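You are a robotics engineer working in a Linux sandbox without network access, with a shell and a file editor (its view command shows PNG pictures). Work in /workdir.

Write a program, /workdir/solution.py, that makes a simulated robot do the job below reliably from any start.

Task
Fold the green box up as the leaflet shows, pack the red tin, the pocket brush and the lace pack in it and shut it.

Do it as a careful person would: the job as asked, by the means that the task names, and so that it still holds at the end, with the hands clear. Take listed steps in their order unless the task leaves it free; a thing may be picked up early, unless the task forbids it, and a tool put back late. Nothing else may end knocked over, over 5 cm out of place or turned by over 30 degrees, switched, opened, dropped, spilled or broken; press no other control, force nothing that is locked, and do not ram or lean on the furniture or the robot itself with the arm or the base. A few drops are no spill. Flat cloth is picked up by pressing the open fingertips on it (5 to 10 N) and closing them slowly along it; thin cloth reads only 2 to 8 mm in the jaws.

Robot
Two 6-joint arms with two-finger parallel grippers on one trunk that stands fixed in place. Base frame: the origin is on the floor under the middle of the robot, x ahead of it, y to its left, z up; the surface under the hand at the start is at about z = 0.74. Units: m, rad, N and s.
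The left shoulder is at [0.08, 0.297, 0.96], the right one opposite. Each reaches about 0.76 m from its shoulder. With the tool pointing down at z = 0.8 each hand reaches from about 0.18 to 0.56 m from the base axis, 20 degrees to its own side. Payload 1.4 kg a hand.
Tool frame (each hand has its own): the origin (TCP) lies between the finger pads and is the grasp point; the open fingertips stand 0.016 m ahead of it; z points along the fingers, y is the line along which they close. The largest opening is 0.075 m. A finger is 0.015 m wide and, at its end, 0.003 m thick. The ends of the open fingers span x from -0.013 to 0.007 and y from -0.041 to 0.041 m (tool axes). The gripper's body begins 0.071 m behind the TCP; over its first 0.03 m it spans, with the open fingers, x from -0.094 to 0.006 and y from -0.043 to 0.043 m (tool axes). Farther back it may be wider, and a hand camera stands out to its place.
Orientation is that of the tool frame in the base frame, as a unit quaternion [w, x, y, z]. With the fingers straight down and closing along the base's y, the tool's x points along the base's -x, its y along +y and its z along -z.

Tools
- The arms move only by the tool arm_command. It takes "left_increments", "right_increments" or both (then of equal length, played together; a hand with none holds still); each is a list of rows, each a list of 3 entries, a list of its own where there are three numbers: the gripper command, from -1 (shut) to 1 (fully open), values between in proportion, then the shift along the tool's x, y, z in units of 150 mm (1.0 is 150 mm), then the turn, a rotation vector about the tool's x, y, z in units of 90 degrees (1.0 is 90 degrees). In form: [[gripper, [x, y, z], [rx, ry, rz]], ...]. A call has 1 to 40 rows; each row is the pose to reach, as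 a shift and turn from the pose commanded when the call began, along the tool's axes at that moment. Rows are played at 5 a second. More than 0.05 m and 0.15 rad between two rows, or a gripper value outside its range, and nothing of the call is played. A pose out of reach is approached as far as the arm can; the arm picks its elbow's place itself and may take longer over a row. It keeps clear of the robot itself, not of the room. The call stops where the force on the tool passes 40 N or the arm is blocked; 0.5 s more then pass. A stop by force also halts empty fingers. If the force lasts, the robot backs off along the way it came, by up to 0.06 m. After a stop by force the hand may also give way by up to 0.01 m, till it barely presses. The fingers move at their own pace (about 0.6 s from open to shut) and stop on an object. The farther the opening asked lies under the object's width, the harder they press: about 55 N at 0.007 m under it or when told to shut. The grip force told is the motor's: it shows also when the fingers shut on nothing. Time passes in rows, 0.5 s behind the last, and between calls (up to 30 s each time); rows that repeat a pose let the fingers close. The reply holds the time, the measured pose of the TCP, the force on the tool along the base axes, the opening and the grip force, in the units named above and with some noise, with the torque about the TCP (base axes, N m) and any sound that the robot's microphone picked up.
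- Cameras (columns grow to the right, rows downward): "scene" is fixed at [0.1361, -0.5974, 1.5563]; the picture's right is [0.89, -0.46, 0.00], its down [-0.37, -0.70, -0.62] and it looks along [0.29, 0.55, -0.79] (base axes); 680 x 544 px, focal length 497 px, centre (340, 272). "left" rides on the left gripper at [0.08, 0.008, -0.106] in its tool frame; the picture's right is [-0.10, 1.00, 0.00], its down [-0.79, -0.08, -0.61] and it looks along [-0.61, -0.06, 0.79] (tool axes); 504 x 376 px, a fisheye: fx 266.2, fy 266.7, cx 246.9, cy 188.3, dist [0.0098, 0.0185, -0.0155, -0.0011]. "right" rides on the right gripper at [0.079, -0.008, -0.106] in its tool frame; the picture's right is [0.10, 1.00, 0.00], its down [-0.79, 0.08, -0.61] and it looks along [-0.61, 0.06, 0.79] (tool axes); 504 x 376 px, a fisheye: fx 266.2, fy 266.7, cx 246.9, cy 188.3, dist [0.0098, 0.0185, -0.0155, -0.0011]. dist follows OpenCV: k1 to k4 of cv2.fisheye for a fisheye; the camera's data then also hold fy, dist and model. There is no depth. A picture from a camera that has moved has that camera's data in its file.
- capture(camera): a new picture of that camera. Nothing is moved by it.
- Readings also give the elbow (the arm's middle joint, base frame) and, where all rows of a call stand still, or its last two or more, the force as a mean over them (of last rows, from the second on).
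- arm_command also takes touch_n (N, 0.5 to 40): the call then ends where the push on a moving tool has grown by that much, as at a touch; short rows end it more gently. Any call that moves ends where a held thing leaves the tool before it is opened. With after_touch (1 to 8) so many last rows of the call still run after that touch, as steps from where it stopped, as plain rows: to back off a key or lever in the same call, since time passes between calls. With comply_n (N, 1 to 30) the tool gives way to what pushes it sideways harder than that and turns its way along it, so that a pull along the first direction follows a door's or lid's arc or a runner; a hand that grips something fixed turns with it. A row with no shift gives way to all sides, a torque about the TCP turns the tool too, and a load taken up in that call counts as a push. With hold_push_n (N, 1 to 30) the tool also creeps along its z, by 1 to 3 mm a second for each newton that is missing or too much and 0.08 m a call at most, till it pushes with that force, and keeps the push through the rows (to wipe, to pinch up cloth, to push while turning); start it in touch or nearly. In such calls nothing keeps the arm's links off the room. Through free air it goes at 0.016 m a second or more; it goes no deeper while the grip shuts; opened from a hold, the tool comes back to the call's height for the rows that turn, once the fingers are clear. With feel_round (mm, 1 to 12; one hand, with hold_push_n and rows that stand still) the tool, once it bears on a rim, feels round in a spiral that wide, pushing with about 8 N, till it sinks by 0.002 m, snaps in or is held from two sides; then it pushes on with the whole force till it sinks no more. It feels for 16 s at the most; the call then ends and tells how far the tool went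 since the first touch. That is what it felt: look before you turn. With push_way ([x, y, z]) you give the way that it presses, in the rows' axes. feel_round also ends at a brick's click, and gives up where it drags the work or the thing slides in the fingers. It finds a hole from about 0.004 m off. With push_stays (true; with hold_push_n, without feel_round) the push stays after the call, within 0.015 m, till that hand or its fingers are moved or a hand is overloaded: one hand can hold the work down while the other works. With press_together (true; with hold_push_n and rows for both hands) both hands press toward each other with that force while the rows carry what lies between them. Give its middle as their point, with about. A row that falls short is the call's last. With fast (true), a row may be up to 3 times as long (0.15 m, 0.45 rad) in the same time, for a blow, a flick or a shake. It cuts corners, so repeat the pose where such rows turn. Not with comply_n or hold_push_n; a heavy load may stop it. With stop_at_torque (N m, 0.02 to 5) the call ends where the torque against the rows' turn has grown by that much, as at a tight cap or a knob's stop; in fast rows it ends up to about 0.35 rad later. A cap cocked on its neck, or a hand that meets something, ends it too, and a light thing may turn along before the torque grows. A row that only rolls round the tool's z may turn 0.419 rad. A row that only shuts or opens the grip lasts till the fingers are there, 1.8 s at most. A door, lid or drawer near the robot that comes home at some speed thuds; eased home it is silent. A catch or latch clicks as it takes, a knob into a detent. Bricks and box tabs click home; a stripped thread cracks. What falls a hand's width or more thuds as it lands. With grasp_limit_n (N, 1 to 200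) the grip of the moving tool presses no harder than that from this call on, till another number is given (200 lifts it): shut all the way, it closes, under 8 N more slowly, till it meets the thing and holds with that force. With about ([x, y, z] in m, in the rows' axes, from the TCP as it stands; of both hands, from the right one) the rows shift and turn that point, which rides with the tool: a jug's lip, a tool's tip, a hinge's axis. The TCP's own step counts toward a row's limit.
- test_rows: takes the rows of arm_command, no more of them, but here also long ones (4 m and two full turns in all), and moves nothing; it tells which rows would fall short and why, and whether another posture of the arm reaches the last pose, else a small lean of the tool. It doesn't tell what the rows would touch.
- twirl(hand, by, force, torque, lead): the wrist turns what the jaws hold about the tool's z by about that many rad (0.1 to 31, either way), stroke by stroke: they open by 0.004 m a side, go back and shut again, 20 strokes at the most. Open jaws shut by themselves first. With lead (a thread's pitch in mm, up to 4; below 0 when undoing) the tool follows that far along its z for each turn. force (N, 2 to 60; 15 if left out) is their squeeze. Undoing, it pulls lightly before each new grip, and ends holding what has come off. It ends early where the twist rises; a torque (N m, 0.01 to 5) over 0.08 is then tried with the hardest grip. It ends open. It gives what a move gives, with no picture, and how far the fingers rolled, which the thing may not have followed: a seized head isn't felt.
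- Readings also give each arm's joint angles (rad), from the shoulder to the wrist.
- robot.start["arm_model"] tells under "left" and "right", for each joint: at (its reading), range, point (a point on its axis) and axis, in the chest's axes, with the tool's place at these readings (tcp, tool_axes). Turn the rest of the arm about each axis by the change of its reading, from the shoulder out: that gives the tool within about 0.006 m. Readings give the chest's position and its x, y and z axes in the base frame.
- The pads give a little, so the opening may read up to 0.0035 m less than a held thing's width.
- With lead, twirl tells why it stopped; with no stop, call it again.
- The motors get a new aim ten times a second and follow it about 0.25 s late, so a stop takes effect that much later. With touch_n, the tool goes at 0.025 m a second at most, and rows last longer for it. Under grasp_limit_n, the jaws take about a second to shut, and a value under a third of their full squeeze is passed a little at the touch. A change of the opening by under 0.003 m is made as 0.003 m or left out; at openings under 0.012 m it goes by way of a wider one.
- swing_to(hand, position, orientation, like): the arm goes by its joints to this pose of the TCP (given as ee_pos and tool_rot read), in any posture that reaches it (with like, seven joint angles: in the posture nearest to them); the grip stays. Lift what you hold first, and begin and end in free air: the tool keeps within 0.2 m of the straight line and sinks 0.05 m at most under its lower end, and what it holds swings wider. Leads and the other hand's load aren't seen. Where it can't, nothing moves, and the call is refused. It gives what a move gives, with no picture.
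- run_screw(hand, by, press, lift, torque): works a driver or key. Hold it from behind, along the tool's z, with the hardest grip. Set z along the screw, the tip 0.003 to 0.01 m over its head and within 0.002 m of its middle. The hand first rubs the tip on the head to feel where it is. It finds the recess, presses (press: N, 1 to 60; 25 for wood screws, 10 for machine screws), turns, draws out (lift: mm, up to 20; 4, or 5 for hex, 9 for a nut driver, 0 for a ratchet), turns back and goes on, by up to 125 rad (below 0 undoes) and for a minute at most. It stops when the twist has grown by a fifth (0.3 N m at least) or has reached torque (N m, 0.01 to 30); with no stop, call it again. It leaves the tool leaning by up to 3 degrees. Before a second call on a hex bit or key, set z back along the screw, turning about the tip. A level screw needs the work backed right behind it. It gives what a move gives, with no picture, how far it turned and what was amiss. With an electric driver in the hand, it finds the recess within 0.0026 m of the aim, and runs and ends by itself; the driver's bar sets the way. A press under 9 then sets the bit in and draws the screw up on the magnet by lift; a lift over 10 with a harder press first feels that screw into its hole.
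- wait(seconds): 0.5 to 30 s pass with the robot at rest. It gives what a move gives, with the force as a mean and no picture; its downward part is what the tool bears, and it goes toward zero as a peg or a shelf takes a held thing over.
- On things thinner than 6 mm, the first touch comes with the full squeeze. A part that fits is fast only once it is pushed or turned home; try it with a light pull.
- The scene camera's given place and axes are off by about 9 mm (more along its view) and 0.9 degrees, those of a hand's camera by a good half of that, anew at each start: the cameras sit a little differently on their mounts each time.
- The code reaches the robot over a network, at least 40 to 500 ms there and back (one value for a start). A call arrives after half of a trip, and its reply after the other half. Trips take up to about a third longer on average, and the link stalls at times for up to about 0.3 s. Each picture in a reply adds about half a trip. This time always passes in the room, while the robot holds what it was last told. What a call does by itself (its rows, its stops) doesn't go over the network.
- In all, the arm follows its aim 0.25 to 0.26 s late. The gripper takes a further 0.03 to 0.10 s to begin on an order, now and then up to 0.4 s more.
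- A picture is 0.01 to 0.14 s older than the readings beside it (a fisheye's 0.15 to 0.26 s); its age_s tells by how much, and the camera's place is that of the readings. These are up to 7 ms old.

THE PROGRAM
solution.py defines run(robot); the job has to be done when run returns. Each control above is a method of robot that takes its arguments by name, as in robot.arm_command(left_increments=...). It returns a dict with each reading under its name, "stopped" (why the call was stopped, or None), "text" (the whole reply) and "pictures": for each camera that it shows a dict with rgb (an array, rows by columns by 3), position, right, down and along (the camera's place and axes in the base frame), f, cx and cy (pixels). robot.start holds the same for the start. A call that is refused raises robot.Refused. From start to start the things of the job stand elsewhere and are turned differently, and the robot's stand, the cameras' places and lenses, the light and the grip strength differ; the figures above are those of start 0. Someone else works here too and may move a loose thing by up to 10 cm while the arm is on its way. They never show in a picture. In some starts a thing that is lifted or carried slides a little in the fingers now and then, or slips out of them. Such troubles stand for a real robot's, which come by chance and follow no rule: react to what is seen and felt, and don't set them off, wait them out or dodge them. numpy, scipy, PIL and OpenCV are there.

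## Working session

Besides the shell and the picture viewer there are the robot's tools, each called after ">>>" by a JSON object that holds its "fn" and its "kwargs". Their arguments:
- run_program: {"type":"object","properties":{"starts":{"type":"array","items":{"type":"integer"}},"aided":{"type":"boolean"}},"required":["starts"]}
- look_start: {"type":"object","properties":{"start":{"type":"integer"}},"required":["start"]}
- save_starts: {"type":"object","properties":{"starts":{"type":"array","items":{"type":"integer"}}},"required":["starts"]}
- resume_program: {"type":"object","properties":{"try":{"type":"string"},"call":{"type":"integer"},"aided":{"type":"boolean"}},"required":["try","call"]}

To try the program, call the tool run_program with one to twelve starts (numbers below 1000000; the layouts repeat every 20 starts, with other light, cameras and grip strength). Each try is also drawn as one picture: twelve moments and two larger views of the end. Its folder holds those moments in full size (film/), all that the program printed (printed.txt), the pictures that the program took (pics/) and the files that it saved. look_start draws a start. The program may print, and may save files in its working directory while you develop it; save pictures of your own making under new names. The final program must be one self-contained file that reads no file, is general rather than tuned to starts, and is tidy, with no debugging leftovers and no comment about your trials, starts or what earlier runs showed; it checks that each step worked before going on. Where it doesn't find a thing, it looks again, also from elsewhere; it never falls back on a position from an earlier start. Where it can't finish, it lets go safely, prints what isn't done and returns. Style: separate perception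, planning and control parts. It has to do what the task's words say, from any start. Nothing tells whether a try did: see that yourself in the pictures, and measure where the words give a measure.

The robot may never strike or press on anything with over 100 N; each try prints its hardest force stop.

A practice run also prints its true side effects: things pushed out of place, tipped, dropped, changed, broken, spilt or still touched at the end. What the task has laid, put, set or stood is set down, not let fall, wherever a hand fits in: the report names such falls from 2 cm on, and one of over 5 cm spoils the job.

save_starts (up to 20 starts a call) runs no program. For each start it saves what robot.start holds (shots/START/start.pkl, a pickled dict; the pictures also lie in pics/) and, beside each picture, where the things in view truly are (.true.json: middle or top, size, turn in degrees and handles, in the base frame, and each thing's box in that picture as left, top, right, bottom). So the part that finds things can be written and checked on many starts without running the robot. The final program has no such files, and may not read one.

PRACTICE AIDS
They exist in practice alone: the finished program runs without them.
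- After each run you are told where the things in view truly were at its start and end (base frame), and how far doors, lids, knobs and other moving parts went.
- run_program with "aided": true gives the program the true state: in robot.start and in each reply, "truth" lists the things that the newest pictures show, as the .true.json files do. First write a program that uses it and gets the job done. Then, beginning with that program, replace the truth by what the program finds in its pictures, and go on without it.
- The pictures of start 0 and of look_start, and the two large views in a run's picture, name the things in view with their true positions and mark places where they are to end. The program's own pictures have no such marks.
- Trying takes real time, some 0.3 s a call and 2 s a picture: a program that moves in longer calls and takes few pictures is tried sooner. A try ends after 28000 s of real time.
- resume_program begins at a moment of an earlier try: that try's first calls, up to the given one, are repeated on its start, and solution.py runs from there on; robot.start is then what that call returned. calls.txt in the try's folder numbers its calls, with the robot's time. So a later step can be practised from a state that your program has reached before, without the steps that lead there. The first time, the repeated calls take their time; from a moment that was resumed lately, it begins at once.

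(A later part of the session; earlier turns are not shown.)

```bash
cd /workdir && cat src/g_actions.py src/h_control.py; cat dev/mk.sh; ls dev
```

```text
# =============================================================================
# Planning: the options for each step
# =============================================================================

SIDES = [("side", 1), ("side", -1)]
WINGS = [("wing", 1), ("wing", -1)]
FRONT_EARS = [("front ear", 1), ("front ear", -1)]
BACK_EARS = [("back ear", 1), ("back ear", -1)]
FRONT = ["front", "rim", "inner"] + FRONT_EARS
LID = ["back", "lid", "flap"] + WINGS
SPINS = (0, 90, 180, 270)
EASY_REACH = 0.535


def both(*values):
    return [sign * value for value in values for sign in ((1, -1) if value else (1,))]


def handles(box):
    """The walls by which the box can be slid about."""
    return [name for name in SIDES if box.angles[name] > 55]


def stances(box, name, spins, tilts, alongs, per_degree=1 / 150):
    creases = {along: box.crease(name, along) for along in alongs}
    return [(abs(tilt) * per_degree + abs(along) / 400, Stance(creases[along], spin, tilt))
            for spin, tilt, along in itertools.product(spins, tilts, alongs)]


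def presses(box, spots, leans, tilts, spins, force, drag=0.0, hold=0.0):
    """Options for pressing on a spot of the box, the hand leaning over to its front; earlier values are preferred."""
    def make(spot, lean, tilt, spin):
        R = box.pose.R @ turn((1, 0, 0), lean) @ turn((0, 1, 0), tilt) @ axes_zy(-UP, (1, 0, 0)) @ turn(UP, spin)
        return pin(R, box.at(*spot), force, box.way(0, 1, 0) * drag, hold)

    return [Option(k / 40 + j / 20 + abs(tilt) / 200, make, spot, lean, tilt, spin)
            for (k, spot), (j, lean), tilt, spin in itertools.product(enumerate(spots), enumerate(leans), tilts, spins)]


def pry_action(box, name):
    return Action("pry", [Option(penalty + (50 - lean) / 33, pry, stance, PANELS[name].length, box.angles[name], lean)
                          for penalty, stance in stances(box, name, (0, 180), both(0, 7, 15), both(0, 20), 1 / 18)
                          for lean in (50, 42, 35)], family(name), {name: 21})


def swing_action(box, name, tops, press=3):
    return Action("swing", [Option(penalty + (tops[0] - top) / 120, raise_and_swing, stance, PANELS[name].length,
                                   box.angles[name], top, press, outcome={name: KEEP * top + 2})
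                            for penalty, stance in stances(box, name, (0, 180), both(0, 20, 35), both(0, 25))
                            for top in tops], family(name))


def press_action(box, name):
    return Action("press", [Option(penalty, press_over, stance, PANELS[name].length, box.angles[name], 150)
                            for penalty, stance in stances(box, name, (90, -90), both(0, 20), both(0, 20))],
                  family(name), dict.fromkeys(family(name), -18) | {name: 90})


def fold_over_action(box, name):
    length, angle = PANELS[name].length, box.angles[name]
    return Action("fold", [Option(penalty + (38 - lean) / 50, fold_over, stance, length, angle, 158, lean)
                           for penalty, stance in stances(box, name, (0, 180), both(0, 15), both(0, 20))
                           for lean in (38, 32)], family(name), {name: 93})


def crease_action(box, name):
    """The next stage in creasing a panel that lies on the table. The card keeps only part of each fold."""
    angle = box.angles[name]
    if angle < 14:
        return pry_action(box, name)
    if name in SIDES:
        tops = (140,) if handles(box) else (140, 130, 120, 112)
        return swing_action(box, name, tops, 9) if angle < 77 else press_action(box, name)
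    if name in WINGS:
        return swing_action(box, name, (128, 120)) if angle < 60 else fold_over_action(box, name)
    return swing_action(box, name, (125,))


def ear_action(box, name):
    angle, up = box.angles[name], np.sign(box.crease(name).R[2, 1])
    on_rim = box.angles["front"] >= HOOKED
    spots = [(x, -78, 62) for x in both(0, 50)] if on_rim else [(0, -180, 3), (60, -185, 3), (-60, -185, 3)]
    pins = Pins(presses(box, spots, (25, 45), both(0, 25), SPINS, 7)
                + presses(box, [(0, 180, 3), (0, 250, 3)], (-25, -45), both(0, 25), SPINS, 7), FRONT + ["lid"])
    grips = [(tilt, Stance(box.crease(name, up * 8), spin, tilt - up * 90)) for spin in (0, 180)
             for tilt in both(0, 10, 20)]
    return Action("ear", [Option(abs(tilt) / 150 + (152 - top) / 30, roll_ear, stance, angle, top, pins=pins,
                                 outcome={name: KEEP * top + 2})
                          for tilt, stance in grips if ear_radius(stance) < 46 for top in (152, 146, 138)],
                  [name, PANELS[name].parent])


def square_action(box, name):
    return Action("square", [Option(penalty, square, stance, box.angles[name])
                             for penalty, stance in stances(box, name, (0, 180), both(0, 20, 35), both(0, 25))],
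                  [name], {name: 90})


def front_pins(box, during=slice(None)):
    return Pins(presses(box, [(0, 30, 3), (0, 18, 3)], (-25, -18, -32), both(0, 20), (90, 270), 11), ["base"],
                during=during)


def curl(box):
    return box.angles["rim"] + box.angles["inner"]


def roll_action(box, failures=0):
    """Where the rim has not given at all, each new try pushes higher up on the inner wall."""
    pins, inset = front_pins(box, slice(1, -3)), 44 - 5 * (failures % 3) * (curl(box) < 30)
    return Action("roll", [Option(penalty, roll_over, stance, box.angles["front"], curl(box), inset, pins=pins)
                           for penalty, stance in stances(box, "front", (0, 180), both(0, 12, 25, 35), (0,))],
                  FRONT, dict.fromkeys(FRONT, 90))


def flatten_action(box):
    pins = front_pins(box)
    return Action("flatten", [Option(abs(tilt) / 150 - 0.13, flatten_rim, box.crease("front"), tilt,
                                     box.angles["front"], pins=pins)
                              for tilt in both(20, 28)], FRONT, {"rim": 52})


def seat_action(box, force):
    spots = [(x, -76, 65) for x in both(0, 30)]
    return Action("seat", presses(box, spots, (-10, -20, 0), both(0, 20, 35), SPINS, force), FRONT)


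def base_pins(box, folds):
    return Pins(presses(box, [(0, y, 3) for y in (5, -10, 20)], (25, 32, 18), both(0, 15), SPINS, 12),
                ["base"], folds)


def lift_action(box):
    pins = base_pins(box, {"back": 55})
    choices = itertools.product((50, 42), (0, 180), both(0, 15, 30), both(0, 25))
    options = [Option((50 - top) / 40 + abs(tilt) / 150 + abs(along) / 400, lift_lid, box, along, spin, tilt, top,
                      pins=pins) for top, spin, tilt, along in choices]
    return Action("lift", options, LID, {"back": 18})


def raise_action(box):
    back, lid = box.angles["back"], box.angles["lid"]
    pins = {top: base_pins(box, {"back": top, "lid": lid + 12}) for top in (89, 82, 75)}
    return Action("raise", [Option(penalty + (89 - top) / 40, raise_back, stance, back, lid, top, pins=pins[top])
                            for penalty, stance in stances(box, "back", (0, 180), both(0, 15, 30), (0,))
                            for top in pins], LID, {"back": 42})


def shut_action(box, slips=0):
    if box.angles["back"] + box.angles["lid"] > 162:
        spots = [(x, -50, 65) for x in both(0, 25)]
        return Action("press shut", presses(box, spots, both(0, 15), both(0, 20), SPINS, 15, hold=5.0), LID,
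                      dict.fromkeys(LID, 90))
    rim = min(2 * slips - 71, -67)
    spots = {side: [(side * x, rim, 63) for x in (35, 48)] for side in (1, -1)}
    pins = {side: Pins(presses(box, spots[side], (70, 64, 76), both(0, 20), (90, 270), 16, 3), FRONT,
                       {"back": 90, "lid": 55}, slice(2, 5)) for side in spots}
    options = [Option(abs(tilt) / 150 + abs(along) / 200, shut, Stance(box.crease("back", along), spin, tilt),
                      *(box.angles[name] for name in LID[:3]), pins=pins[np.sign(along)])
               for spin, tilt, along in itertools.product((0, 180), both(0, 10, 20, 28), both(25, 40))]
    return Action("shut", options, LID + FRONT, dict.fromkeys(LID + BACK_EARS, 90))


def drag_action(box, goal):
    shift = goal @ box.pose.inverse()
    walls = [(name, box.angles[name]) for name in handles(box)]
    outward = 24 if box.angles["front"] >= HOOKED else 12
    return Action("drag", [Option(penalty + abs(90 + lean - angle) / 150, carry, stance, angle, lean, shift)
                           for name, angle in walls for lean in both(0, 18) if -outward < 90 + lean - angle < 36
                           for penalty, stance in stances(box, name, (0, 180), both(0, 20, 35), both(0, 25))], SIDES)


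def item_yaws(name):
    return range(0, 360, 30 if name == "red tin" else 180)


def other_goods(slabs, name):
    return [slabs[each] for each in GOODS if each != name and each in slabs]


def pick_action(slabs, name):
    """Where other goods lie close by, the jaws open less, and may nudge them."""
    def make(yaw, tilt, lean):
        R = spun[yaw].pose.R @ turn((1, 0, 0), lean) @ turn((0, 1, 0), tilt) @ DOWN
        return pick(spun[yaw], R, max(rooms[yaw] / 2 - 2, 5))

    def room(item):
        flanks = item.pose(np.array([(x * MM, y, 0) for x in both(8) for y in both(item.half[1])]))
        return np.clip(min([np.inf] + [slab.distance(flanks).min() / MM for slab in other_goods(slabs, name)]), 0, 30)

    spun = {yaw: Slab(slabs[name].pose @ Pose(R=turn(UP, yaw)), 2 * slabs[name].half) for yaw in item_yaws(name)}
    rooms = {yaw: room(item) for yaw, item in spun.items()}
    return Action("pick", [Option(abs(tilt) / 150 + abs(lean) / 50 + (30 - rooms[yaw]) / 80, make, yaw, tilt, lean)
                           for yaw, tilt, lean in itertools.product(spun, both(0, 12, 24, 34), both(0, 8))],
                  [*GOODS, "board"])


def rake_action(slabs, name, least=0.0):
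    """Draws an item into easy reach, or by `least` if it is there already, as far as the other goods leave room."""
    item, hand = slabs[name], nearer_hand(slabs[name].pose.p)
    inward = (ARM_BASE[hand] - item.pose.p) * [1, 1, 0]
    way = item.pose.R[:, 1] * np.sign(item.pose.R[:, 1] @ inward)
    way = way if way @ unit(inward) > 0.6 and name != "red tin" else unit(inward)
    room = [slab.distance(item.pose.p + way * item.half[1]) - 6 * MM for slab in other_goods(slabs, name)]
    distance = min([max(np.linalg.norm(inward) - EASY_REACH, least), *room])
    options = [Option(tilt / 150 + abs(spin) / 900, rake, item, way, distance, tilt, spin)
               for tilt, spin in itertools.product((10, 20, 28, 36, 44, 52), both(0, 90)) if distance > 18 * MM]
    return Action("rake", options, [name, "board"], hands=[hand])


def put_action(box, name, hand, grip):
    """`grip` is the item's pose in the tool's frame. The flat goods lie on the robot's side, the tin beyond."""
    near, size = -np.sign(box.pose.R[0, 0]), GOODS[name]
    x, y = {"red tin": (-44, 8), "pocket brush": (30, 35), "lace pack": (28, -21)}[name]

    def make(yaw, dx, dy, lean):
        tipped = turn((1, 0, 0), lean)
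        lift = CARD + size[2] / 2 + size[1] / 2 * abs(tipped[2, 1])
        pose = box.pose @ Pose(((x + dx) * near * MM, (y + dy) * MM, lift), turn(UP, yaw) @ tipped)
        return put(pose @ grip.inverse(), size[1])

    shifts = [(0, 0), (0, -16), (0, 16)] if name == "red tin" else [(0, 0), (-4, 3)]
    return Action("put", [Option(math.hypot(*shift) / 200 + abs(lean) / 60, make, yaw, *shift, lean)
                          for yaw, shift, lean in itertools.product(item_yaws(name), shifts, both(0, 8, 15))],
                  ["base", name], hands=[hand])


def plan_transfer(planner, name, least):
    """The worth of the best pair of a pick and a put for an item, the plan for that pick, and its grip."""
    item, best = planner.slabs[name], (least, None, None)
    action = pick_action(planner.slabs, name)
    for option, hand in itertools.product(sorted(action.options, key=lambda option: option.penalty), HANDS):
        taking = planner.plan(Action("pick", [option], action.touched, hands=[hand]),
                              max(best[0] + option.penalty, 0.15))
        if taking:
            grip = taking.strokes[1].ways[0].pose.inverse() @ item.pose
            setting = planner.plan(put_action(planner.box, name, hand, grip), max(best[0], 0.05))
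            if setting and setting.worth > best[0]:
                best = (min(taking.worth, setting.worth), taking, grip)
    return best


# =============================================================================
# Control
# =============================================================================

class Arms:
    """Both arms, moved by true tool poses in the base frame."""

    def __init__(self, robot):
        self.robot, self.reply = robot, robot.start
        self.calibration = {hand: Calibration(hand) for hand in HANDS}
        self.commanded = {hand: self.read(hand) for hand in HANDS}
        self.way = {hand: Way(self.pose(hand), self.gap(hand)) for hand in HANDS}
        self.effort = {hand: np.zeros(3) for hand in HANDS}
        self.adrift, self.carrying, self.clicks = set(), dict.fromkeys(HANDS, False), 0

    def read(self, hand):
        return Pose.from_quaternion(self.reply[hand + "_ee_pos"], self.reply[hand + "_tool_rot"])

    def pose(self, hand):
        return self.calibration[hand].true(self.read(hand))

    def gap(self, hand):
        return self.reply[hand + "_finger_gap"]

    def lag(self, hand):
        """From where a hand's fingertips are to where they should be."""
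        tip = np.array(TIP) * MM
        return self.way[hand].pose(tip) - self.pose(hand)(tip)

    def holding(self, hand):
        return self.gap(hand) > 10 * MM

    def recalibrate(self, calibration):
        self.calibration = calibration
        for hand in HANDS:
            self.way[hand] = Way(calibration[hand].true(self.commanded[hand]), self.way[hand].opening)

    def command(self, hand, way, rounds=3):
        """The motor pose that holds a waypoint: the soft joints are wound up to give its wrench."""
        read = self.calibration[hand].read(way.pose, rounds)
        if not way.wrench.any():
            return read
        posture = Posture(hand, read)
        return posture.turned(read, posture.torques(way.wrench, read.p) / JOINT_STIFFNESS)

    def rows(self, hand, path):
        start = self.commanded[hand]
        return [[-1.0 if self.carrying[hand] else min(1.0, max(-1.0, 2 * way.opening / MAX_GAP - 1)),
                 (start.R.T @ (pose.p - start.p) / 0.15).tolist(),
                 (rotation_vector(start.R.T @ pose.R) / (math.pi / 2)).tolist()] for pose, way in path]

    def interpolate(self, hand, ways, speed):
        path = [(self.commanded[hand], self.way[hand])]
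        for way in ways:
            begin = path[-1][1]
            changes = np.array([way.pose.minus(begin.pose), self.command(hand, way).minus(path[-1][0])])
            count = max(1, math.ceil(np.linalg.norm(changes[:, :3], axis=1).max() / (speed * MM) - 1e-6),
                        math.ceil(np.linalg.norm(changes[:, 3:], axis=1).max() / min(0.135, speed / 100)))
            for share in np.arange(1, count + 1) / count:
                between = Way(begin.pose.towards(way.pose, share),
                              begin.opening + (way.opening - begin.opening) * share,
                              begin.wrench + (way.wrench - begin.wrench) * share)
                path.append((self.command(hand, between), between))
        return path[1:]

    def move(self, ways, speed=42, **options):
        """Moves the hands through their waypoints together. Returns why it stopped, if it did."""
        paths = {hand: self.interpolate(hand, own, speed) for hand, own in ways.items()}
        count = max(map(len, paths.values()))
        paths = {hand: path + path[-1:] * (count - len(path)) for hand, path in paths.items()}
        for first in range(0, count, 40):
            part = {hand: path[first:first + 40] for hand, path in paths.items()}
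            self.reply = self.robot.arm_command(
                **{hand + "_increments": self.rows(hand, path) for hand, path in part.items()}, **options)
            stopped, text, idle = self.reply["stopped"], self.reply["text"], dict(self.way)
            self.clicks += "".join(re.findall(r"heard:.*", text)).count("click")
            short = re.search(r"hand out of reach.*?row (\d+).*", text)
            for hand, path in part.items():
                self.commanded[hand], self.way[hand] = path[int(short[1]) - 1 if short else -1]
            if stopped or short:
                self.adrift.update(HANDS)
            for hand in HANDS if stopped else ():
                self.commanded[hand], self.way[hand] = self.read(hand), Way(self.pose(hand), self.way[hand].opening)
            slipped = re.search(r"stopped in row (\d+).*left the tool", text)
            if slipped and not short:
                left = {hand: [way for _, way in path[first + int(slipped[1]) - 1:]] for hand, path in paths.items()}
                pressing = {hand: [way] for hand, way in idle.items() if way.wrench.any()}
                return self.move(pressing | left, speed, **options)
            if stopped or short:
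                return stopped or short[0]
        return None

    def follow(self, hand, ways, speed, limit, settle=0.0, or_past=False, **options):
        """Moves a hand from waypoint to waypoint, adding the force (up to `limit`) that keeps its tips on the path.

        It dwells on the last waypoint until the tips are within `settle` mm of it, `or_past` it.
        """
        for count, way in enumerate(ways + ways[-1:] * (6 if settle else 0)):
            stopped = self.move({hand: [way.pushing(self.effort[hand])]}, speed, **options)
            if stopped:
                return stopped
            error = self.lag(hand)
            spent, past = np.linalg.norm(self.effort[hand]) > 0.99 * limit, or_past and error @ self.effort[hand] < 0
            if count >= len(ways) - 1 and (np.linalg.norm(error) < settle * MM or spent or past):
                break
            stiffness = Posture(hand, self.read(hand)).stiffness(way.pose(np.array(TIP) * MM))
            effort = self.effort[hand] + 0.8 * stiffness @ error
            self.effort[hand] = effort * min(1.0, limit / np.linalg.norm(effort))
        return None

    def click_home(self, hand, ways, speed, **options):
        """Moves a hand from waypoint to waypoint until both tabs have clicked."""
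        for way in ways:
            stopped = None if self.clicks >= 2 else self.move({hand: [way, way]}, speed, **options)
            if stopped:
                return stopped
        return None

    def let_go(self, hand):
        """Eases a hand off whatever it holds or presses."""
        here, self.carrying[hand] = Way(self.pose(hand), min(self.gap(hand) + 0.02, MAX_GAP)), False
        self.move({hand: [here, here, here.backed(30), here.backed(40).raised(30)]}, 12, grasp_limit_n=200)

    def travel(self, hand, ways):
        """Moves a hand through free air, and makes sure of its commanded pose if that was in doubt."""
        stopped = self.move({hand: ways})
        pose = self.commanded[hand]
        if not stopped and (hand in self.adrift or np.linalg.norm(self.read(hand).p - pose.p) > 6 * MM):
            try:
                self.reply = self.robot.swing_to(hand=hand, position=pose.p.tolist(), orientation=pose.quaternion(),
                                                 like=list(self.reply[hand + "_joint angles"]))
                self.adrift.discard(hand)
            except self.robot.Refused:
                pass
        return stopped

    def wait(self, seconds):
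        self.reply = self.robot.wait(seconds=seconds)

    def play(self, hand, strokes):
        """Plays strokes until one is stopped. Returns why, if one was."""
        for stroke in strokes:
            self.carrying[hand] = stroke.carrying
            if stroke.firm:
                stopped = self.follow(hand, stroke.ways, stroke.speed, stroke.firm, **stroke.options)
            elif stroke.until_click:
                stopped = self.click_home(hand, stroke.ways, stroke.speed, **stroke.options)
            else:
                stopped, self.effort[hand] = self.move({hand: stroke.ways}, stroke.speed, **stroke.options), np.zeros(3)
            if stopped or np.linalg.norm(self.lag(hand)) > stroke.within * MM:
                if stroke.retreat:
                    self.move({hand: stroke.retreat}, 12)
                return stopped or "off its path"
            if stroke.hold:
                self.wait(stroke.hold)
        return None


class Cameras:
    """Takes pictures, with what is known of each camera's place and colour cast."""

    def __init__(self, arms):
        self.arms, self.tints, self.scene = arms, {}, None

    def view(self, name, picture):
        view, arms = View(picture, name, self.tints.get(name)), self.arms
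        if name in HANDS:
            view.read = arms.read(name)
        self.place(view)
        view.block_slab(ROBOT_PLATE)
        for hand in HANDS:
            view.block(*arm_balls(hand, arms.pose(hand), arms.gap(hand)), own=hand == name)
        return view

    def learn_tints(self, views):
        """Settles each camera's colour cast as the median over some views."""
        self.tints = {name: np.median([view.tint for view in views if view.name == name], axis=0)
                      for name in {view.name for view in views}}
        for view in views:
            view.balance(self.tints[view.name])

    def place(self, view):
        if view.name in HANDS:
            arm = self.arms.calibration[view.name]
            view.pose = arm.true(view.read) @ arm.mount(view.read.inverse() @ view.given)
        if self.scene:
            view.pose, view.doubt = (view.pose, (MM, 0.004)) if view.name in HANDS else (self.scene, (MM, 0.001))

    def look(self, name):
        if name in HANDS:
            self.arms.wait(0.5)
        return self.view(name, self.arms.robot.capture(camera=name)["pictures"][name])


#!/bin/sh
cd /workdir; cat src/*.py dev/harness.py dev/$1.py > solution.py; python3 -m py_compile solution.py
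a10.py
a11.py
a3.py
a4.py
a5.py
a6.py
a7.py
a8.py
a9.py
all.py
ap.py
ap2.py
b1.py
b2.py
b3.py
b4.py
b5.py
b6.py
b7.py
b8.py
b9.py
bias.py
c1.py
c2.py
cam.py
d1.py
dry.py
e1.py
e2.py
e3.py
end.py
g1.py
g2.py
g3.py
g4.py
harness.py
lay.py
lg.sh
lib.py
m2.py
maps.py
mk.sh
model.py
mont.py
ov.py
p1.py
q1.py
q2.py
q3.py
q4.py
q5.py
r1.py
r10.py
r11.py
r2.py
r3.py
r4.py
r5.py
r6.py
r7.py
r8.py
r9.py
reflow.py
rp.py
s1.py
s2.py
s3.py
s4.py
s5.py
s6.py
sh.py
sh2.py
sh3.py
shade.py
sl.sh
solution_099.py
src_069
src_073
src_075
src_088
src_095
src_098
src_099
st.sh
sub.py
t1.py
t2.py
t3.py
t4.py
tr.py
tr2.py
tr3.py
trall.sh
x1.py
x2.py
x3.py
x4.py
x5.py
```

```bash
cd /workdir && cat dev/r11.py dev/harness.py dev/sl.sh; echo ----; cat runs/102_start219/printed.txt | cut -c1-200 | head -150
```

```text
def adopt(robot,ck):
    J=Aided(robot); A=J.arms; J.restore(max(glob.glob('/workdir/ck/%s*'%ck),key=os.path.getmtime)); A.wait(.5)
    A.commanded={h:A.read(h) for h in HANDS}; A.way={h:Way(A.pose(h),A.gap(h)) for h in HANDS}; A.adrift.update(HANDS)
    J.cameras.look('scene'); J.cameras.look('right'); J.cameras.look('left')
    J.planner.set_box(Box(J.true_pose().nudged(J.off),J.box.angles|tangles(J.robot))); J.station=FRONT_STATION; A.clicks=0
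    return J
def run(robot):
    J=adopt(robot,'138[12].'); print(astr(tangles(J.robot))); J.observe('left',FRONT,J.box); spyroll(J,('flatten','roll'))
    J.attempt(J.prepare(flatten_action), FRONT, J.box); print(astr(tangles(J.robot)))
    J.attempt(J.prepare(lambda b:roll_action(b,1)), FRONT, J.box.folded(dict.fromkeys(FRONT, 90))); print('END',astr(tangles(J.robot)),J.arms.clicks)

import pickle, os, re, sys, time, glob
np.set_printoptions(precision=1,suppress=True,linewidth=200)
class Spy:
    """dev wrapper: prints unusual reply lines, collects truth"""
    def __init__(s,robot):
        s._r=robot; s.start=robot.start; s.Refused=robot.Refused; s.truth={}; s.n=0; s._note(robot.start)
    def _note(s,rep):
        for t in rep.get('truth') or []: s.truth[t['name']]=t
        s.fresh=[t['name'] for t in rep.get('truth') or []]
    def __getattr__(s,name):
        def f(**k):
            rep=getattr(s._r,name)(**k); s._note(rep); s.n+=1
            if name!='capture':
                for l in rep['text'].split('\n'):
                    if not re.match(r'(stops so far|left_|right_|chest|time_s|(left|right) joints allow)',l): log('  !',s.n,name,l[:200])
            return rep
        return f
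Arms.force=lambda self,hand:np.array(self.reply.get(hand+'_mean force',self.reply[hand+'_contact_force']))
def log(*a):
    with open('log.txt','a') as f: print(*a,file=f)
def ckname(r): return '/workdir/ck/%.1f_%s.pkl'%(r['time_s'],'_'.join('%.3f'%v for v in r['left_ee_pos']+r['right_ee_pos']))
def enc(o):
    if isinstance(o,Pose): return ('Pose',o.p,o.R)
    if isinstance(o,Box): return ('Box',enc(o.pose),o.angles)
    if isinstance(o,Slab): return ('Slab',enc(o.pose),o.half*2)
    if isinstance(o,dict): return {k:enc(v) for k,v in o.items()}
    if isinstance(o,list): return [enc(v) for v in o]
    return o
def dec(o):
    if isinstance(o,tuple) and isinstance(o[0],str) and o[0] in('Pose','Box','Slab'): return Pose(o[1],o[2]) if o[0]=='Pose' else {'Box':Box,'Slab':Slab}[o[0]](dec(o[1]),o[2])
    if isinstance(o,dict): return {k:dec(v) for k,v in o.items()}
    if isinstance(o,list): return [dec(v) for v in o]
    return o
def overlay(view,box,name=None):
    im=np.ascontiguousarray(view.rgb[...,::-1]).copy(); im=cv2.resize(im,None,fx=1.5,fy=1.5)
    im[cv2.resize(view.blocked,None,fx=1.5,fy=1.5)>.5,0]|=64
    for n,f in box.frames().items():
        P=f(EDGES[n][0]); uv=view.project(P); d=np.linalg.norm(P-view.pose.p,axis=1); vis=cast(box.frames(),view.pose.p,(P-view.pose.p)/d[:,None])[0]>d-.005
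        for u,v in zip(uv,vis):
            if v and abs(u).max()<2000: cv2.circle(im,(int((u[0]*1.5+.25)*16),int((u[1]*1.5+.25)*16)),16,(0,0,255),-1,shift=4)
    if name: cv2.imwrite(name,im)
    return im
NAMES={'front':'front wall','rim':'wall top','inner':'inner wall','back':'back wall','lid':'lid','flap':'lid flap'}
for _s,_n in((1,'right'),(-1,'left')): NAMES|={('side',_s):_n+' side',('front ear',_s):_n+' front ear',('back ear',_s):_n+' back ear',('wing',_s):_n+' lid wing'}
def tangles(robot):
    out={k:robot.truth['green box '+n]['now'] for k,n in NAMES.items() if 'green box '+n in robot.truth}
    for n,t in robot.truth.items():
        if 'flap' in n and 'now' in t: out['flap']=t['now']
    return out
def short(n): return n[:2] if isinstance(n,str) else ''.join(w[0] for w in n[0].split())+'+-'[n[1]<0]
def astr(a,ref=None): return ' '.join('%s%.0f'%(short(k),v) for k,v in a.items() if abs(v-(ref[k] if ref else 0))>1.5)
def pstr(p): return '(%.0f,%.0f,%.0f)'%(p.p[0]*1000,p.p[1]*1000,p.yaw()%360)
def encview(v): return {a:enc(b) if a!='blocked' else np.packbits(b>.5) for a,b in v.__dict__.items() if a in('name','given','pose','focal','centre','lens','doubt','read','blocked','tint')}|{'png':cv2.imencode('.png',v.rgb)[1]}
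def decview(d):
    v=View.__new__(View); v.__dict__.update(dec(d)); v.rgb=cv2.imdecode(d['png'],1); v.blocked=np.unpackbits(d['blocked']).reshape(v.rgb.shape[:2]).astype(np.float32); v.balance(v.tint)
    v.block_slab(ROBOT_PLATE)
    return v
def load(f):
    d=pickle.load(open(f,'rb')); vs=d.pop('views'); return dec(d)|{'views':[decview(v) for v in vs]}
STEPS='survey raise_sides turn_ears roll_front crease_lid raise_back pack shut'.split()
class Dev(Job):
    """logging, checkpoints and dumps"""
    def __init__(s,robot):
        robot.start.setdefault('pictures',{}).setdefault('scene',{'position':[0,0,2]})
        s.robot=Spy(robot); super().__init__(s.robot); s.step=0; s.off=np.zeros(6); s.count=0; s.tag=''; look=s.cameras.look
        def spy(n): s.seen=look(n); return s.seen
        play=s.arms.play
        def pl(h,S):
            r=play(h,S)
            if r: log('  stopped',h,r[:40],s.arms.lag(h)*1000)
            return r
        s.arms.play=pl
        s.cameras.look=spy
    def save(s):
        A=s.arms; A.wait(.5)
        d=dict(cal={h:c.values for h,c in A.calibration.items()},cmd=enc(A.commanded),way={h:(enc(w.pose),w.opening,w.wrench) for h,w in A.way.items()},n=s.robot.n,truth=s.robot.truth,
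               own=enc({k:v for k,v in s.__dict__.items() if k not in('robot','arms','cameras','planner','seen','perform')}),box=enc(s.box),slabs=enc(s.planner.slabs),tints=s.cameras.tints,scene=enc(s.cameras.scene),clicks=A.clicks)
        pickle.dump(d,open(ckname(A.reply),'wb')); return s.robot.n
    def restore(s,f=None):
        A=s.arms
        if f is None:
            if s.robot.start['time_s']<1: return
            f=ckname(s.robot.start)
            if not os.path.exists(f):
                key=lambda n:np.array([float(v) for v in n[12:-4].split('_')]); f=min(glob.glob('/workdir/ck/*'),key=lambda n:np.abs((key(n)-key(f))*[.001,1,1,1,1,1,1]).sum()); print('nearest ck',f)
        d=pickle.load(open(f,'rb')); s.robot.n=d['n']; s.robot.truth=d['truth']; A.clicks=d['clicks']
        A.calibration={h:Calibration(h,v if len(v)==18 else np.r_[v[:10],0,0,v[10:]]) for h,v in d['cal'].items()}; A.commanded=dec(d['cmd']); A.way={h:Way(dec(w[0]),*w[1:]) for h,w in d['way'].items()}
        s.__dict__.update(dec(d['own'])); s.planner.set_box(dec(d['box'])); s.planner.slabs=dec(d['slabs']); s.cameras.tints=d['tints']; s.cameras.scene=dec(d['scene'])
    def dump(s,kind,views,**k):
        s.count+=1; pickle.dump(enc(dict(tag=s.tag,true=tangles(s.robot),truth=s.robot.truth,off=s.off,slabs=s.planner.slabs,board=s.board)|k)|dict(views=[encview(v) for v in views]),open('%s%03d.pkl'%(kind,s.count),'wb'))
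    def true_pose(s):
        tb=s.robot.truth['green box']; return Pose.planar(*tb['centre'][:2],.74,tb['yaw'])
    def map_table(s,views):
        if not s.cameras.scene: return super().map_table(views)
        if 'green box' in s.robot.truth: s.off=s.box.pose.minus(s.true_pose())
        s.dump('sur',views,box=s.box); super().map_table(views); L=s.planner.slabs.get('leaflet')
        log('survey',len(views),'box',pstr(s.box.pose),'off',s.off*[1e3,1e3,1e3,57,57,57],'board',s.board and pstr(s.board),'leaflet',L and pstr(L.pose@Pose((-.045,0,-.1275))))
    def perform(s,plan):
        a=plan.option.arguments; s.tag='%s %s r%.2f p%.2f#%d%s'%(plan.action.name,plan.hand[0],plan.rating,plan.option.penalty,plan.action.options.index(plan.option),' pin' if plan.pin else '')
        return super().perform(plan)
    def observe(s,hand,worked,*outcomes):
        old=s.box; t0=s.arms.reply['time_s']; LAST.clear()
        try: super().observe(hand,worked,*outcomes)
        finally:
            if LAST: s.dump('obs',LAST['views'],box=LAST['guesses'][0],prev=old,hinges=worked,fixed=s.locked,fit=LAST['fit'].box)
        d=(outcomes[0] if outcomes else old).pose.inverse()@s.box.pose; tb=s.robot.truth.get('green box',{}); tr=tangles(s.robot); F=LAST['fit']
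        err=' '.join('%s%.0f'%(short(k),tr[k]) for k in tr if abs(s.box.angles[k]-tr[k])>(2.5 if k==worked[0] else 6))
        log('%d t%.0f o%d %s: %s%s | v%d %.2f at %s d %s %.1f%s'%(s.save(),s.arms.reply['time_s'],s.count,s.tag,astr(s.box.angles,old.angles),err and ' TRUE '+err,len(LAST['views']),F.matched/F.expected,pstr(s.box.pose),np.round(d.p[:2]*1000).astype(int),d.yaw(),' TILT %s'%tb['tilt'] if tb.get('tilt',0)>1 else '')); s.tag=''
    def drift(s,hand):
        r=super().drift(hand); s.dump('app',[s.seen],box=s.box); T=s.arms.pose(hand); s.tag+=' ~%s'%('MOVED' if r is None else '%.0f'%(1000*T.apart(r@T,.05))); return r
    def find(s,name):
        try: super().find(name)
        finally: s.dump('goo',[s.seen],box=s.box)
        log(s.save(),'t%.0f o%d goods'%(s.arms.reply['time_s'],s.count),name,s.box.pose.inverse()(s.planner.slabs[name].pose.p)*1000,s.robot.truth.get(name,{}).get('tilt'))
    def item_drift(s,hand,name):
        p=s.planner.slabs[name].pose; r=super().item_drift(hand,name); s.dump('gap',[s.seen],box=s.box); log('  item drift',r and '%.0f'%(1000*p.apart(r@p,.04))); return r
    def transfer(s,name,taking,grip):
        log('  transfer',taking.action.name,taking.hand,'%.2f'%taking.worth,taking.option.arguments[-3:]); return super().transfer(name,taking,grip)
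Aided=Dev
LAST={}; _track=track
def track(views,guesses,*a):
    F=_track(views,guesses,*a); LAST.update(views=views,guesses=guesses,fit=F); return F
def drive(J,last='shut'):
    J.restore()
    try:
        while J.step<=STEPS.index(last):
            getattr(J,STEPS[J.step])(); J.step+=1; log(J.save(),'DONE',STEPS[J.step-1],'t%.0f'%J.arms.reply['time_s'],astr(tangles(J.robot)))
    except Failure as e: log('FAILED',e); print('FAILED',STEPS[J.step],e)
    J.park(*HANDS); J.cameras.look('scene'); print('END',astr(tangles(J.robot)))
def peek(J,tag,h,frame,names,cam='scene'):
    J.cameras.look(cam); A=J.arms; I=frame.inverse(); o=np.array(TIP)*MM; P=A.pose(h)(o); t=tangles(J.robot)
    print(f"{tag} tip={I(P)*1000} lag={I.R@(P-A.way[h].pose(o))*1000} F={I.R@A.force(h)} gap={A.gap(h)*1000:.1f} eff={I.R@A.effort[h]}",*['%s %.0f'%(short(n),t[n]) for n in names])
def spyroll(J,names=('roll',)):
    play=J.arms.play; move=J.arms.move; state={'on':None}
    perform=J.perform
    def pf(plan):
        state['on']=plan.hand if plan.action.name in names else None; state['n']=0; state['box']=J.box; state['t0']=J.true_pose()
        try: return perform(plan)
        finally: state['on']=None
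    J.perform=pf
    def mv(ways,speed=42,**o):
        r=move(ways,speed,**o); h=state['on']
        if h and h in ways and speed<20:
            state['n']+=1
            J.cameras.look('scene'); A=J.arms; I=state['box'].crease('front').inverse(); t=tangles(J.robot)
            T=A.pose(h); W=A.way[h]; s=-np.sign((I.R@T.R[:,1])[0]); o_=np.array([-1,s*A.gap(h)*500,16])*MM
            d=state['t0'].inverse()@J.true_pose()
            log(state['n'],'tip',(I(T(o_))*1000)[[0,2]].round(),'lag',(I.R@(T(o_)-W.pose(o_))*1000)[[0,2]].round(),'g%.0f'%(A.gap(h)*1000),'e',(I.R@A.effort[h])[[0,2]].round(),'F%.0f'%np.linalg.norm(A.force(h)),*['%s%.0f'%(short(n),t[n]) for n in ['front','rim','inner']+SIDES],'box',(d.p[:2]*1000).round(),J.robot.truth['green box'].get('tilt',''))
        return r
    J.arms.move=mv
def spystep(J,action,crease,names,strokes=None):
    """plays the chosen strokes of an action waypoint by waypoint"""
    move=J.arms.move; perform=J.perform; st={'on':None}
    def pf(plan):
        st.update(on=plan.hand if plan.action.name==action else None,n=0,box=J.box,t0=J.true_pose())
        try: return perform(plan)
        finally: st['on']=None
    J.perform=pf
    def mv(ways,speed=42,**o):
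        h=st['on']
        if not(h and h in ways and speed<20) or st.get('busy'): return move(ways,speed,**o)
        st['n']+=1; st['busy']=1
        for part in ([[w] for w in ways[h]] if strokes is None or st['n'] in strokes else [ways[h]]):
            r=move({h:part},speed,**o)
            J.cameras.look('scene'); A=J.arms; I=st['box'].crease(crease).inverse(); t=tangles(J.robot)
            T=A.pose(h); W=A.way[h]; o_=np.array([0,0,16])*MM; d=st['t0'].inverse()@J.true_pose()
            log(st['n'],(I(T(o_))*1000)[[0,2]].round(),(I.R@(T(o_)-W.pose(o_))*1000)[[0,2]].round(),'g%.0f/%.0f'%(A.gap(h)*1000,W.opening*1000),'Fz%.0f'%A.force(h)[2],*['%s%.0f'%(short(n),t[n]) for n in names],(d.p[:2]*1000).round())
            if r: break
        st['busy']=0
        return r
    J.arms.move=mv
sed -E 's/ s\+(8[89]|9[0-2]) s-(8[89]|9[01])//; s/ 0$//; s/\.//g; s/ +/ /g; s/tip //; s/lag //; s/box //' $1/log.txt | tr '\n' ';'
----
fr52 ri35 in75 s+90 fe+87 be+88 s-91 fe-89 be-89
fr52 ri46 in73 s+90 fe+87 be+88 s-91 fe-89 be-89
END fr52 ri43 in74 s+90 fe+87 be+88 s-91 fe-89 be-89 0
```

```bash
cd /workdir && cat runs/102_start219/log.txt | sed -E 's/ +/ /g' | cut -c1-150; cat src/c_box.py | sed -n 1,70p
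```

```text
581 t1490 o56 pry r r0.74 p0.39#18 ~1: ri26 in86 TRUE ri35 in75 | v5 0.86 at (435,-105,147) d [ 4 -3] 0.5
1 tip [39. 60.] lag [1. 4.] g44 e [0. 0.] F1 fr52 ri35 in75 s+90 s-91 box [0. 0.] 0
2 tip [32. 59.] lag [ 3. -1.] g44 e [0. 0.] F3 fr52 ri35 in75 s+90 s-91 box [0. 0.] 0
3 tip [26. 60.] lag [ 3. -3.] g44 e [-0. 0.] F5 fr54 ri36 in75 s+90 s-91 box [0. 0.] 0
4 tip [19. 64.] lag [ 3. -3.] g44 e [-0. 1.] F6 fr62 ri36 in75 s+90 s-91 box [0. 0.] 0
5 tip [11. 67.] lag [ 1. -2.] g44 e [-1. 1.] F3 fr70 ri36 in75 s+90 s-91 box [0. 0.] 0
6 tip [ 4. 70.] lag [ 2. -1.] g44 e [-1. 2.] F5 fr78 ri36 in75 s+90 s-91 box [0. 0.] 0
7 tip [-2. 71.] lag [ 3. -0.] g44 e [-1. 2.] F4 fr84 ri36 in75 s+90 s-91 box [0. 0.] 0
8 tip [-4. 72.] lag [2. 1.] g44 e [-1. 2.] F8 fr86 ri36 in75 s+90 s-91 box [0. 0.] 0
9 tip [-5. 71.] lag [1. 0.] g44 e [-1. 2.] F6 fr87 ri36 in75 s+90 s-91 box [0. 0.] 0
 ! 609 arm_command stopped in row 31 (left hand): the arm was blocked (hand on something outside); the commanded pose is now the measured one
10 tip [-13. 66.] lag [0. 0.] g44 e [-1. 2.] F6 fr56 ri46 in73 s+90 s-91 box [-0. 23.] 0
 stopped left stopped in row 31 (left hand): the arm w [0. 0. 0.]
 ! 611 arm_command left hand out of reach, approached as far as the arm can: row 1 (row 1: the arm can't take that pose from this posture; short by 0.
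11 tip [-16. 65.] lag [ 2. -6.] g64 e [0. 0.] F2 fr52 ri46 in73 s+90 s-91 box [-1. 24.] 0
634 t1596 o59 flatten l r1.00 p0.06#3 pin ~0 ~2: ri40 in81 TRUE in73 | v5 0.89 at (399,-140,152) d [11 50] 5.0
650 t1651 o61 drag r r1.00 p0.00#0 ~2: TRUE in73 | v3 0.86 at (372,-41,161) d [-2 0] -0.6
1 tip [-18. 64.] lag [1. 3.] g69 e [0. 0.] F1 fr52 ri46 in73 s+90 s-91 box [-1. -0.] 0
2 tip [-27. 65.] lag [ 1. -4.] g69 e [0. 0.] F2 fr52 ri46 in73 s+90 s-91 box [-1. -0.] 0
3 tip [-35. 72.] lag [ 1. -3.] g69 e [0. 1.] F1 fr58 ri45 in73 s+89 s-91 box [-1. -0.] 0
4 tip [-40. 75.] lag [ 3. -3.] g69 e [0. 2.] F1 fr65 ri45 in73 s+89 s-91 box [-1. -0.] 0
5 tip [-47. 79.] lag [ 4. -2.] g69 e [-0. 2.] F2 fr74 ri45 in73 s+89 s-91 box [-1. -1.] 0
6 tip [-56. 80.] lag [ 3. -1.] g69 e [-1. 2.] F3 fr85 ri45 in73 s+89 s-91 box [-1. -1.] 0
7 tip [-46. 73.] lag [1. 3.] g52 e [-1. 2.] F3 fr89 ri45 in73 s+89 s-91 box [-1. -0.] 0
8 tip [-44. 64.] lag [-1. 7.] g46 e [-1. 2.] F3 fr90 ri45 in73 s+89 s-91 box [-1. -0.] 0
9 tip [-42. 56.] lag [-1. 5.] g43 e [-1. 0.] F4 fr89 ri45 in73 s+89 s-91 box [-1. -0.] 0
10 tip [-33. 39.] lag [3. 6.] g32 e [-2. -1.] F5 fr90 ri52 in84 s+89 s-91 box [-1. -0.] 0
11 tip [-33. 31.] lag [1. 1.] g33 e [-2. -3.] F4 fr90 ri54 in88 s+89 s-91 box [-1. -0.] 0
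12 tip [-30. 28.] lag [1. 1.] g30 e [-2. -3.] F8 fr90 ri56 in92 s+89 s-91 box [-1. -0.] 0
13 tip [-30. 26.] lag [-0. 1.] g30 e [-2. -3.] F8 fr90 ri58 in93 s+89 s-91 box [-1. -0.] 0
14 tip [-27. 24.] lag [-1. 1.] g27 e [-2. -3.] F4 fr90 ri59 in96 s+89 s-91 box [-1. -0.] 0
15 tip [-24. 20.] lag [-1. -1.] g24 e [-2. -4.] F3 fr90 ri62 in99 s+89 s-91 box [-1. -0.] 0
16 tip [-21. 19.] lag [-1. -0.] g22 e [-2. -3.] F3 fr90 ri63 in102 s+89 s-91 box [-1. -0.] 0
17 tip [-8. 19.] lag [2. 1.] g9 e [-2. -3.] F2 fr90 ri66 in114 s+89 s-91 box [-1. -0.] 0
18 tip [-6. 16.] lag [ 2. -2.] g9 e [0. 0.] F13 fr90 ri65 in115 s+89 s-91 box [-1. -0.] 0
19 tip [-4. 15.] lag [ 4. -3.] g9 e [0. 0.] F16 fr90 ri66 in114 s+89 s-91 box [-1. -0.] 0
20 tip [-5. 15.] lag [ 3. -2.] g9 e [0. 0.] F15 fr90 ri68 in112 s+89 s-91 box [-1. -0.] 0
21 tip [-6. 15.] lag [ 1. -2.] g10 e [0. 0.] F16 fr90 ri69 in111 s+89 s-91 box [-1. -0.] 0
22 tip [-7. 15.] lag [-0. -2.] g11 e [0. 0.] F15 fr90 ri70 in110 s+89 s-91 box [-1. -0.] 0
23 tip [-6. 15.] lag [ 1. -2.] g11 e [0. 0.] F15 fr90 ri71 in109 s+89 s-91 box [-2. -2.] 0
24 tip [-6. 15.] lag [ 0. -1.] g12 e [0. 0.] F15 fr90 ri73 in107 s+90 s-91 box [-2. -2.] 0
25 tip [-6. 18.] lag [-1. 2.] g12 e [0. 0.] F15 fr90 ri75 in105 s+90 s-91 box [-2. -2.] 1
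26 tip [-6. 18.] lag [-1. 2.] g13 e [0. 0.] F15 fr90 ri76 in104 s+90 s-91 box [-2. -2.] 1
27 tip [-44. 87.] lag [ 0. -5.] g75 e [0. 0.] F2 fr52 ri43 in74 s+90 s-91 box [-0. 3.] 0
732 t1772 o64 roll l r0.60 p0.00#0 pin ~1 ~2: in77 | v5 0.83 at (371,-43,161) d [0 2] -0.4
# =============================================================================
# Box model: panels on hinges, in mm on the flat blank. The roll-over front wall
# lies towards -y, the lid towards +y; side +1 is at +x and side -1 at -x.
# =============================================================================

TABLE_Z = 0.74
CARD = 3 * MM
BOARD, BOARD_LABEL = np.array([120, 280, 8]) * MM, 25 * MM
LEAFLET, LEAFLET_LEAN = np.array([410, 315]) * MM, 30.0
GOODS = {"red tin": np.array([54, 54, 18]) * MM, "pocket brush": np.array([85, 28, 21]) * MM,
         "lace pack": np.array([80, 36, 17]) * MM}


def mirrored(outline, x=1, y=1):
    return [(a * x, b * y) for a, b in outline][::x * y]


def symmetric(half):
    return half + mirrored(half, x=-1)


class Panel:
    def __init__(self, name, parent, pivot, axis, outline):
        self.name, self.parent = name, parent
        self.pivot, self.axis = np.array([*pivot, 0.0]) * MM, np.array([*axis, 0.0])
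        self.outline = np.array(outline, float) * MM
        edges = np.roll(self.outline, -1, 0) - self.outline
        self.normals = np.column_stack([edges[:, 1], -edges[:, 0]]) / np.linalg.norm(edges, axis=1)[:, None]
        self.offsets = np.sum(self.normals * self.outline, 1)
        self.length = self.reach().max() / MM

    def reach(self):
        """How far each corner lies out from the hinge."""
        return (self.outline - self.pivot[:2]) @ cross(UP, self.axis)[:2]

    def beyond(self, xy):
        """How far points lie outside the outline (negative inside)."""
        return (self.normals @ xy.T - self.offsets[:, None]).max(0)


def make_panels():
    side = [(91.5, -78.2), (149.4, -78.2), (149.4, 78.2), (91.5, 78.2)]
    ear = [(95, 78.2), (147.5, 78.2), (147.5, 117.5), (137.3, 137.7), (95, 137.7)]
    wing = [(87.1, 144.9), (99.7, 148.9), (112.5, 159.6), (125.3, 177.6), (136.6, 199.9), (136.6, 266), (87.1, 285.3)]
    panels = [Panel("base", None, (0, 0), (1, 0), symmetric([(91.5, -81.5), (91.5, 81.5)])),
              Panel("front", "base", (0, -81.5), (-1, 0), symmetric([(91, -139.5), (91, -81.5)])),
              Panel("rim", "front", (0, -139.5), (-1, 0), symmetric([(88.3, -146.3), (88.3, -139.5)])),
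              Panel("inner", "rim", (0, -146.3), (-1, 0), symmetric([(85.8, -202.4), (88.3, -146.3)])),
              Panel("back", "base", (0, 81.5), (1, 0), symmetric([(91, 81.5), (91, 139.5)])),
              Panel("lid", "back", (0, 139.5), (1, 0), symmetric([(87.1, 139.5), (87.1, 292.7)])),
              Panel("flap", "lid", (0, 292.7), (1, 0), symmetric([(82, 292.7), (70.3, 342.4)]))]
    for s in (1, -1):
        panels += [Panel(("side", s), "base", (91.5 * s, 0), (0, -s), mirrored(side, s)),
                   Panel(("front ear", s), ("side", s), (0, -78.2), (-1, 0), mirrored(ear, s, -1)),
                   Panel(("back ear", s), ("side", s), (0, 78.2), (1, 0), mirrored(ear, s)),
                   Panel(("wing", s), "lid", (87.1 * s, 0), (0, -s), mirrored(wing, s))]
    return {panel.name: panel for panel in panels}


PANELS = make_panels()
HINGES = [name for name in PANELS if name != "base"]


def title(name):
    return name if isinstance(name, str) else name[0]


def hinges_above(name):
    return [] if name == "base" else [name] + hinges_above(PANELS[name].parent)
```

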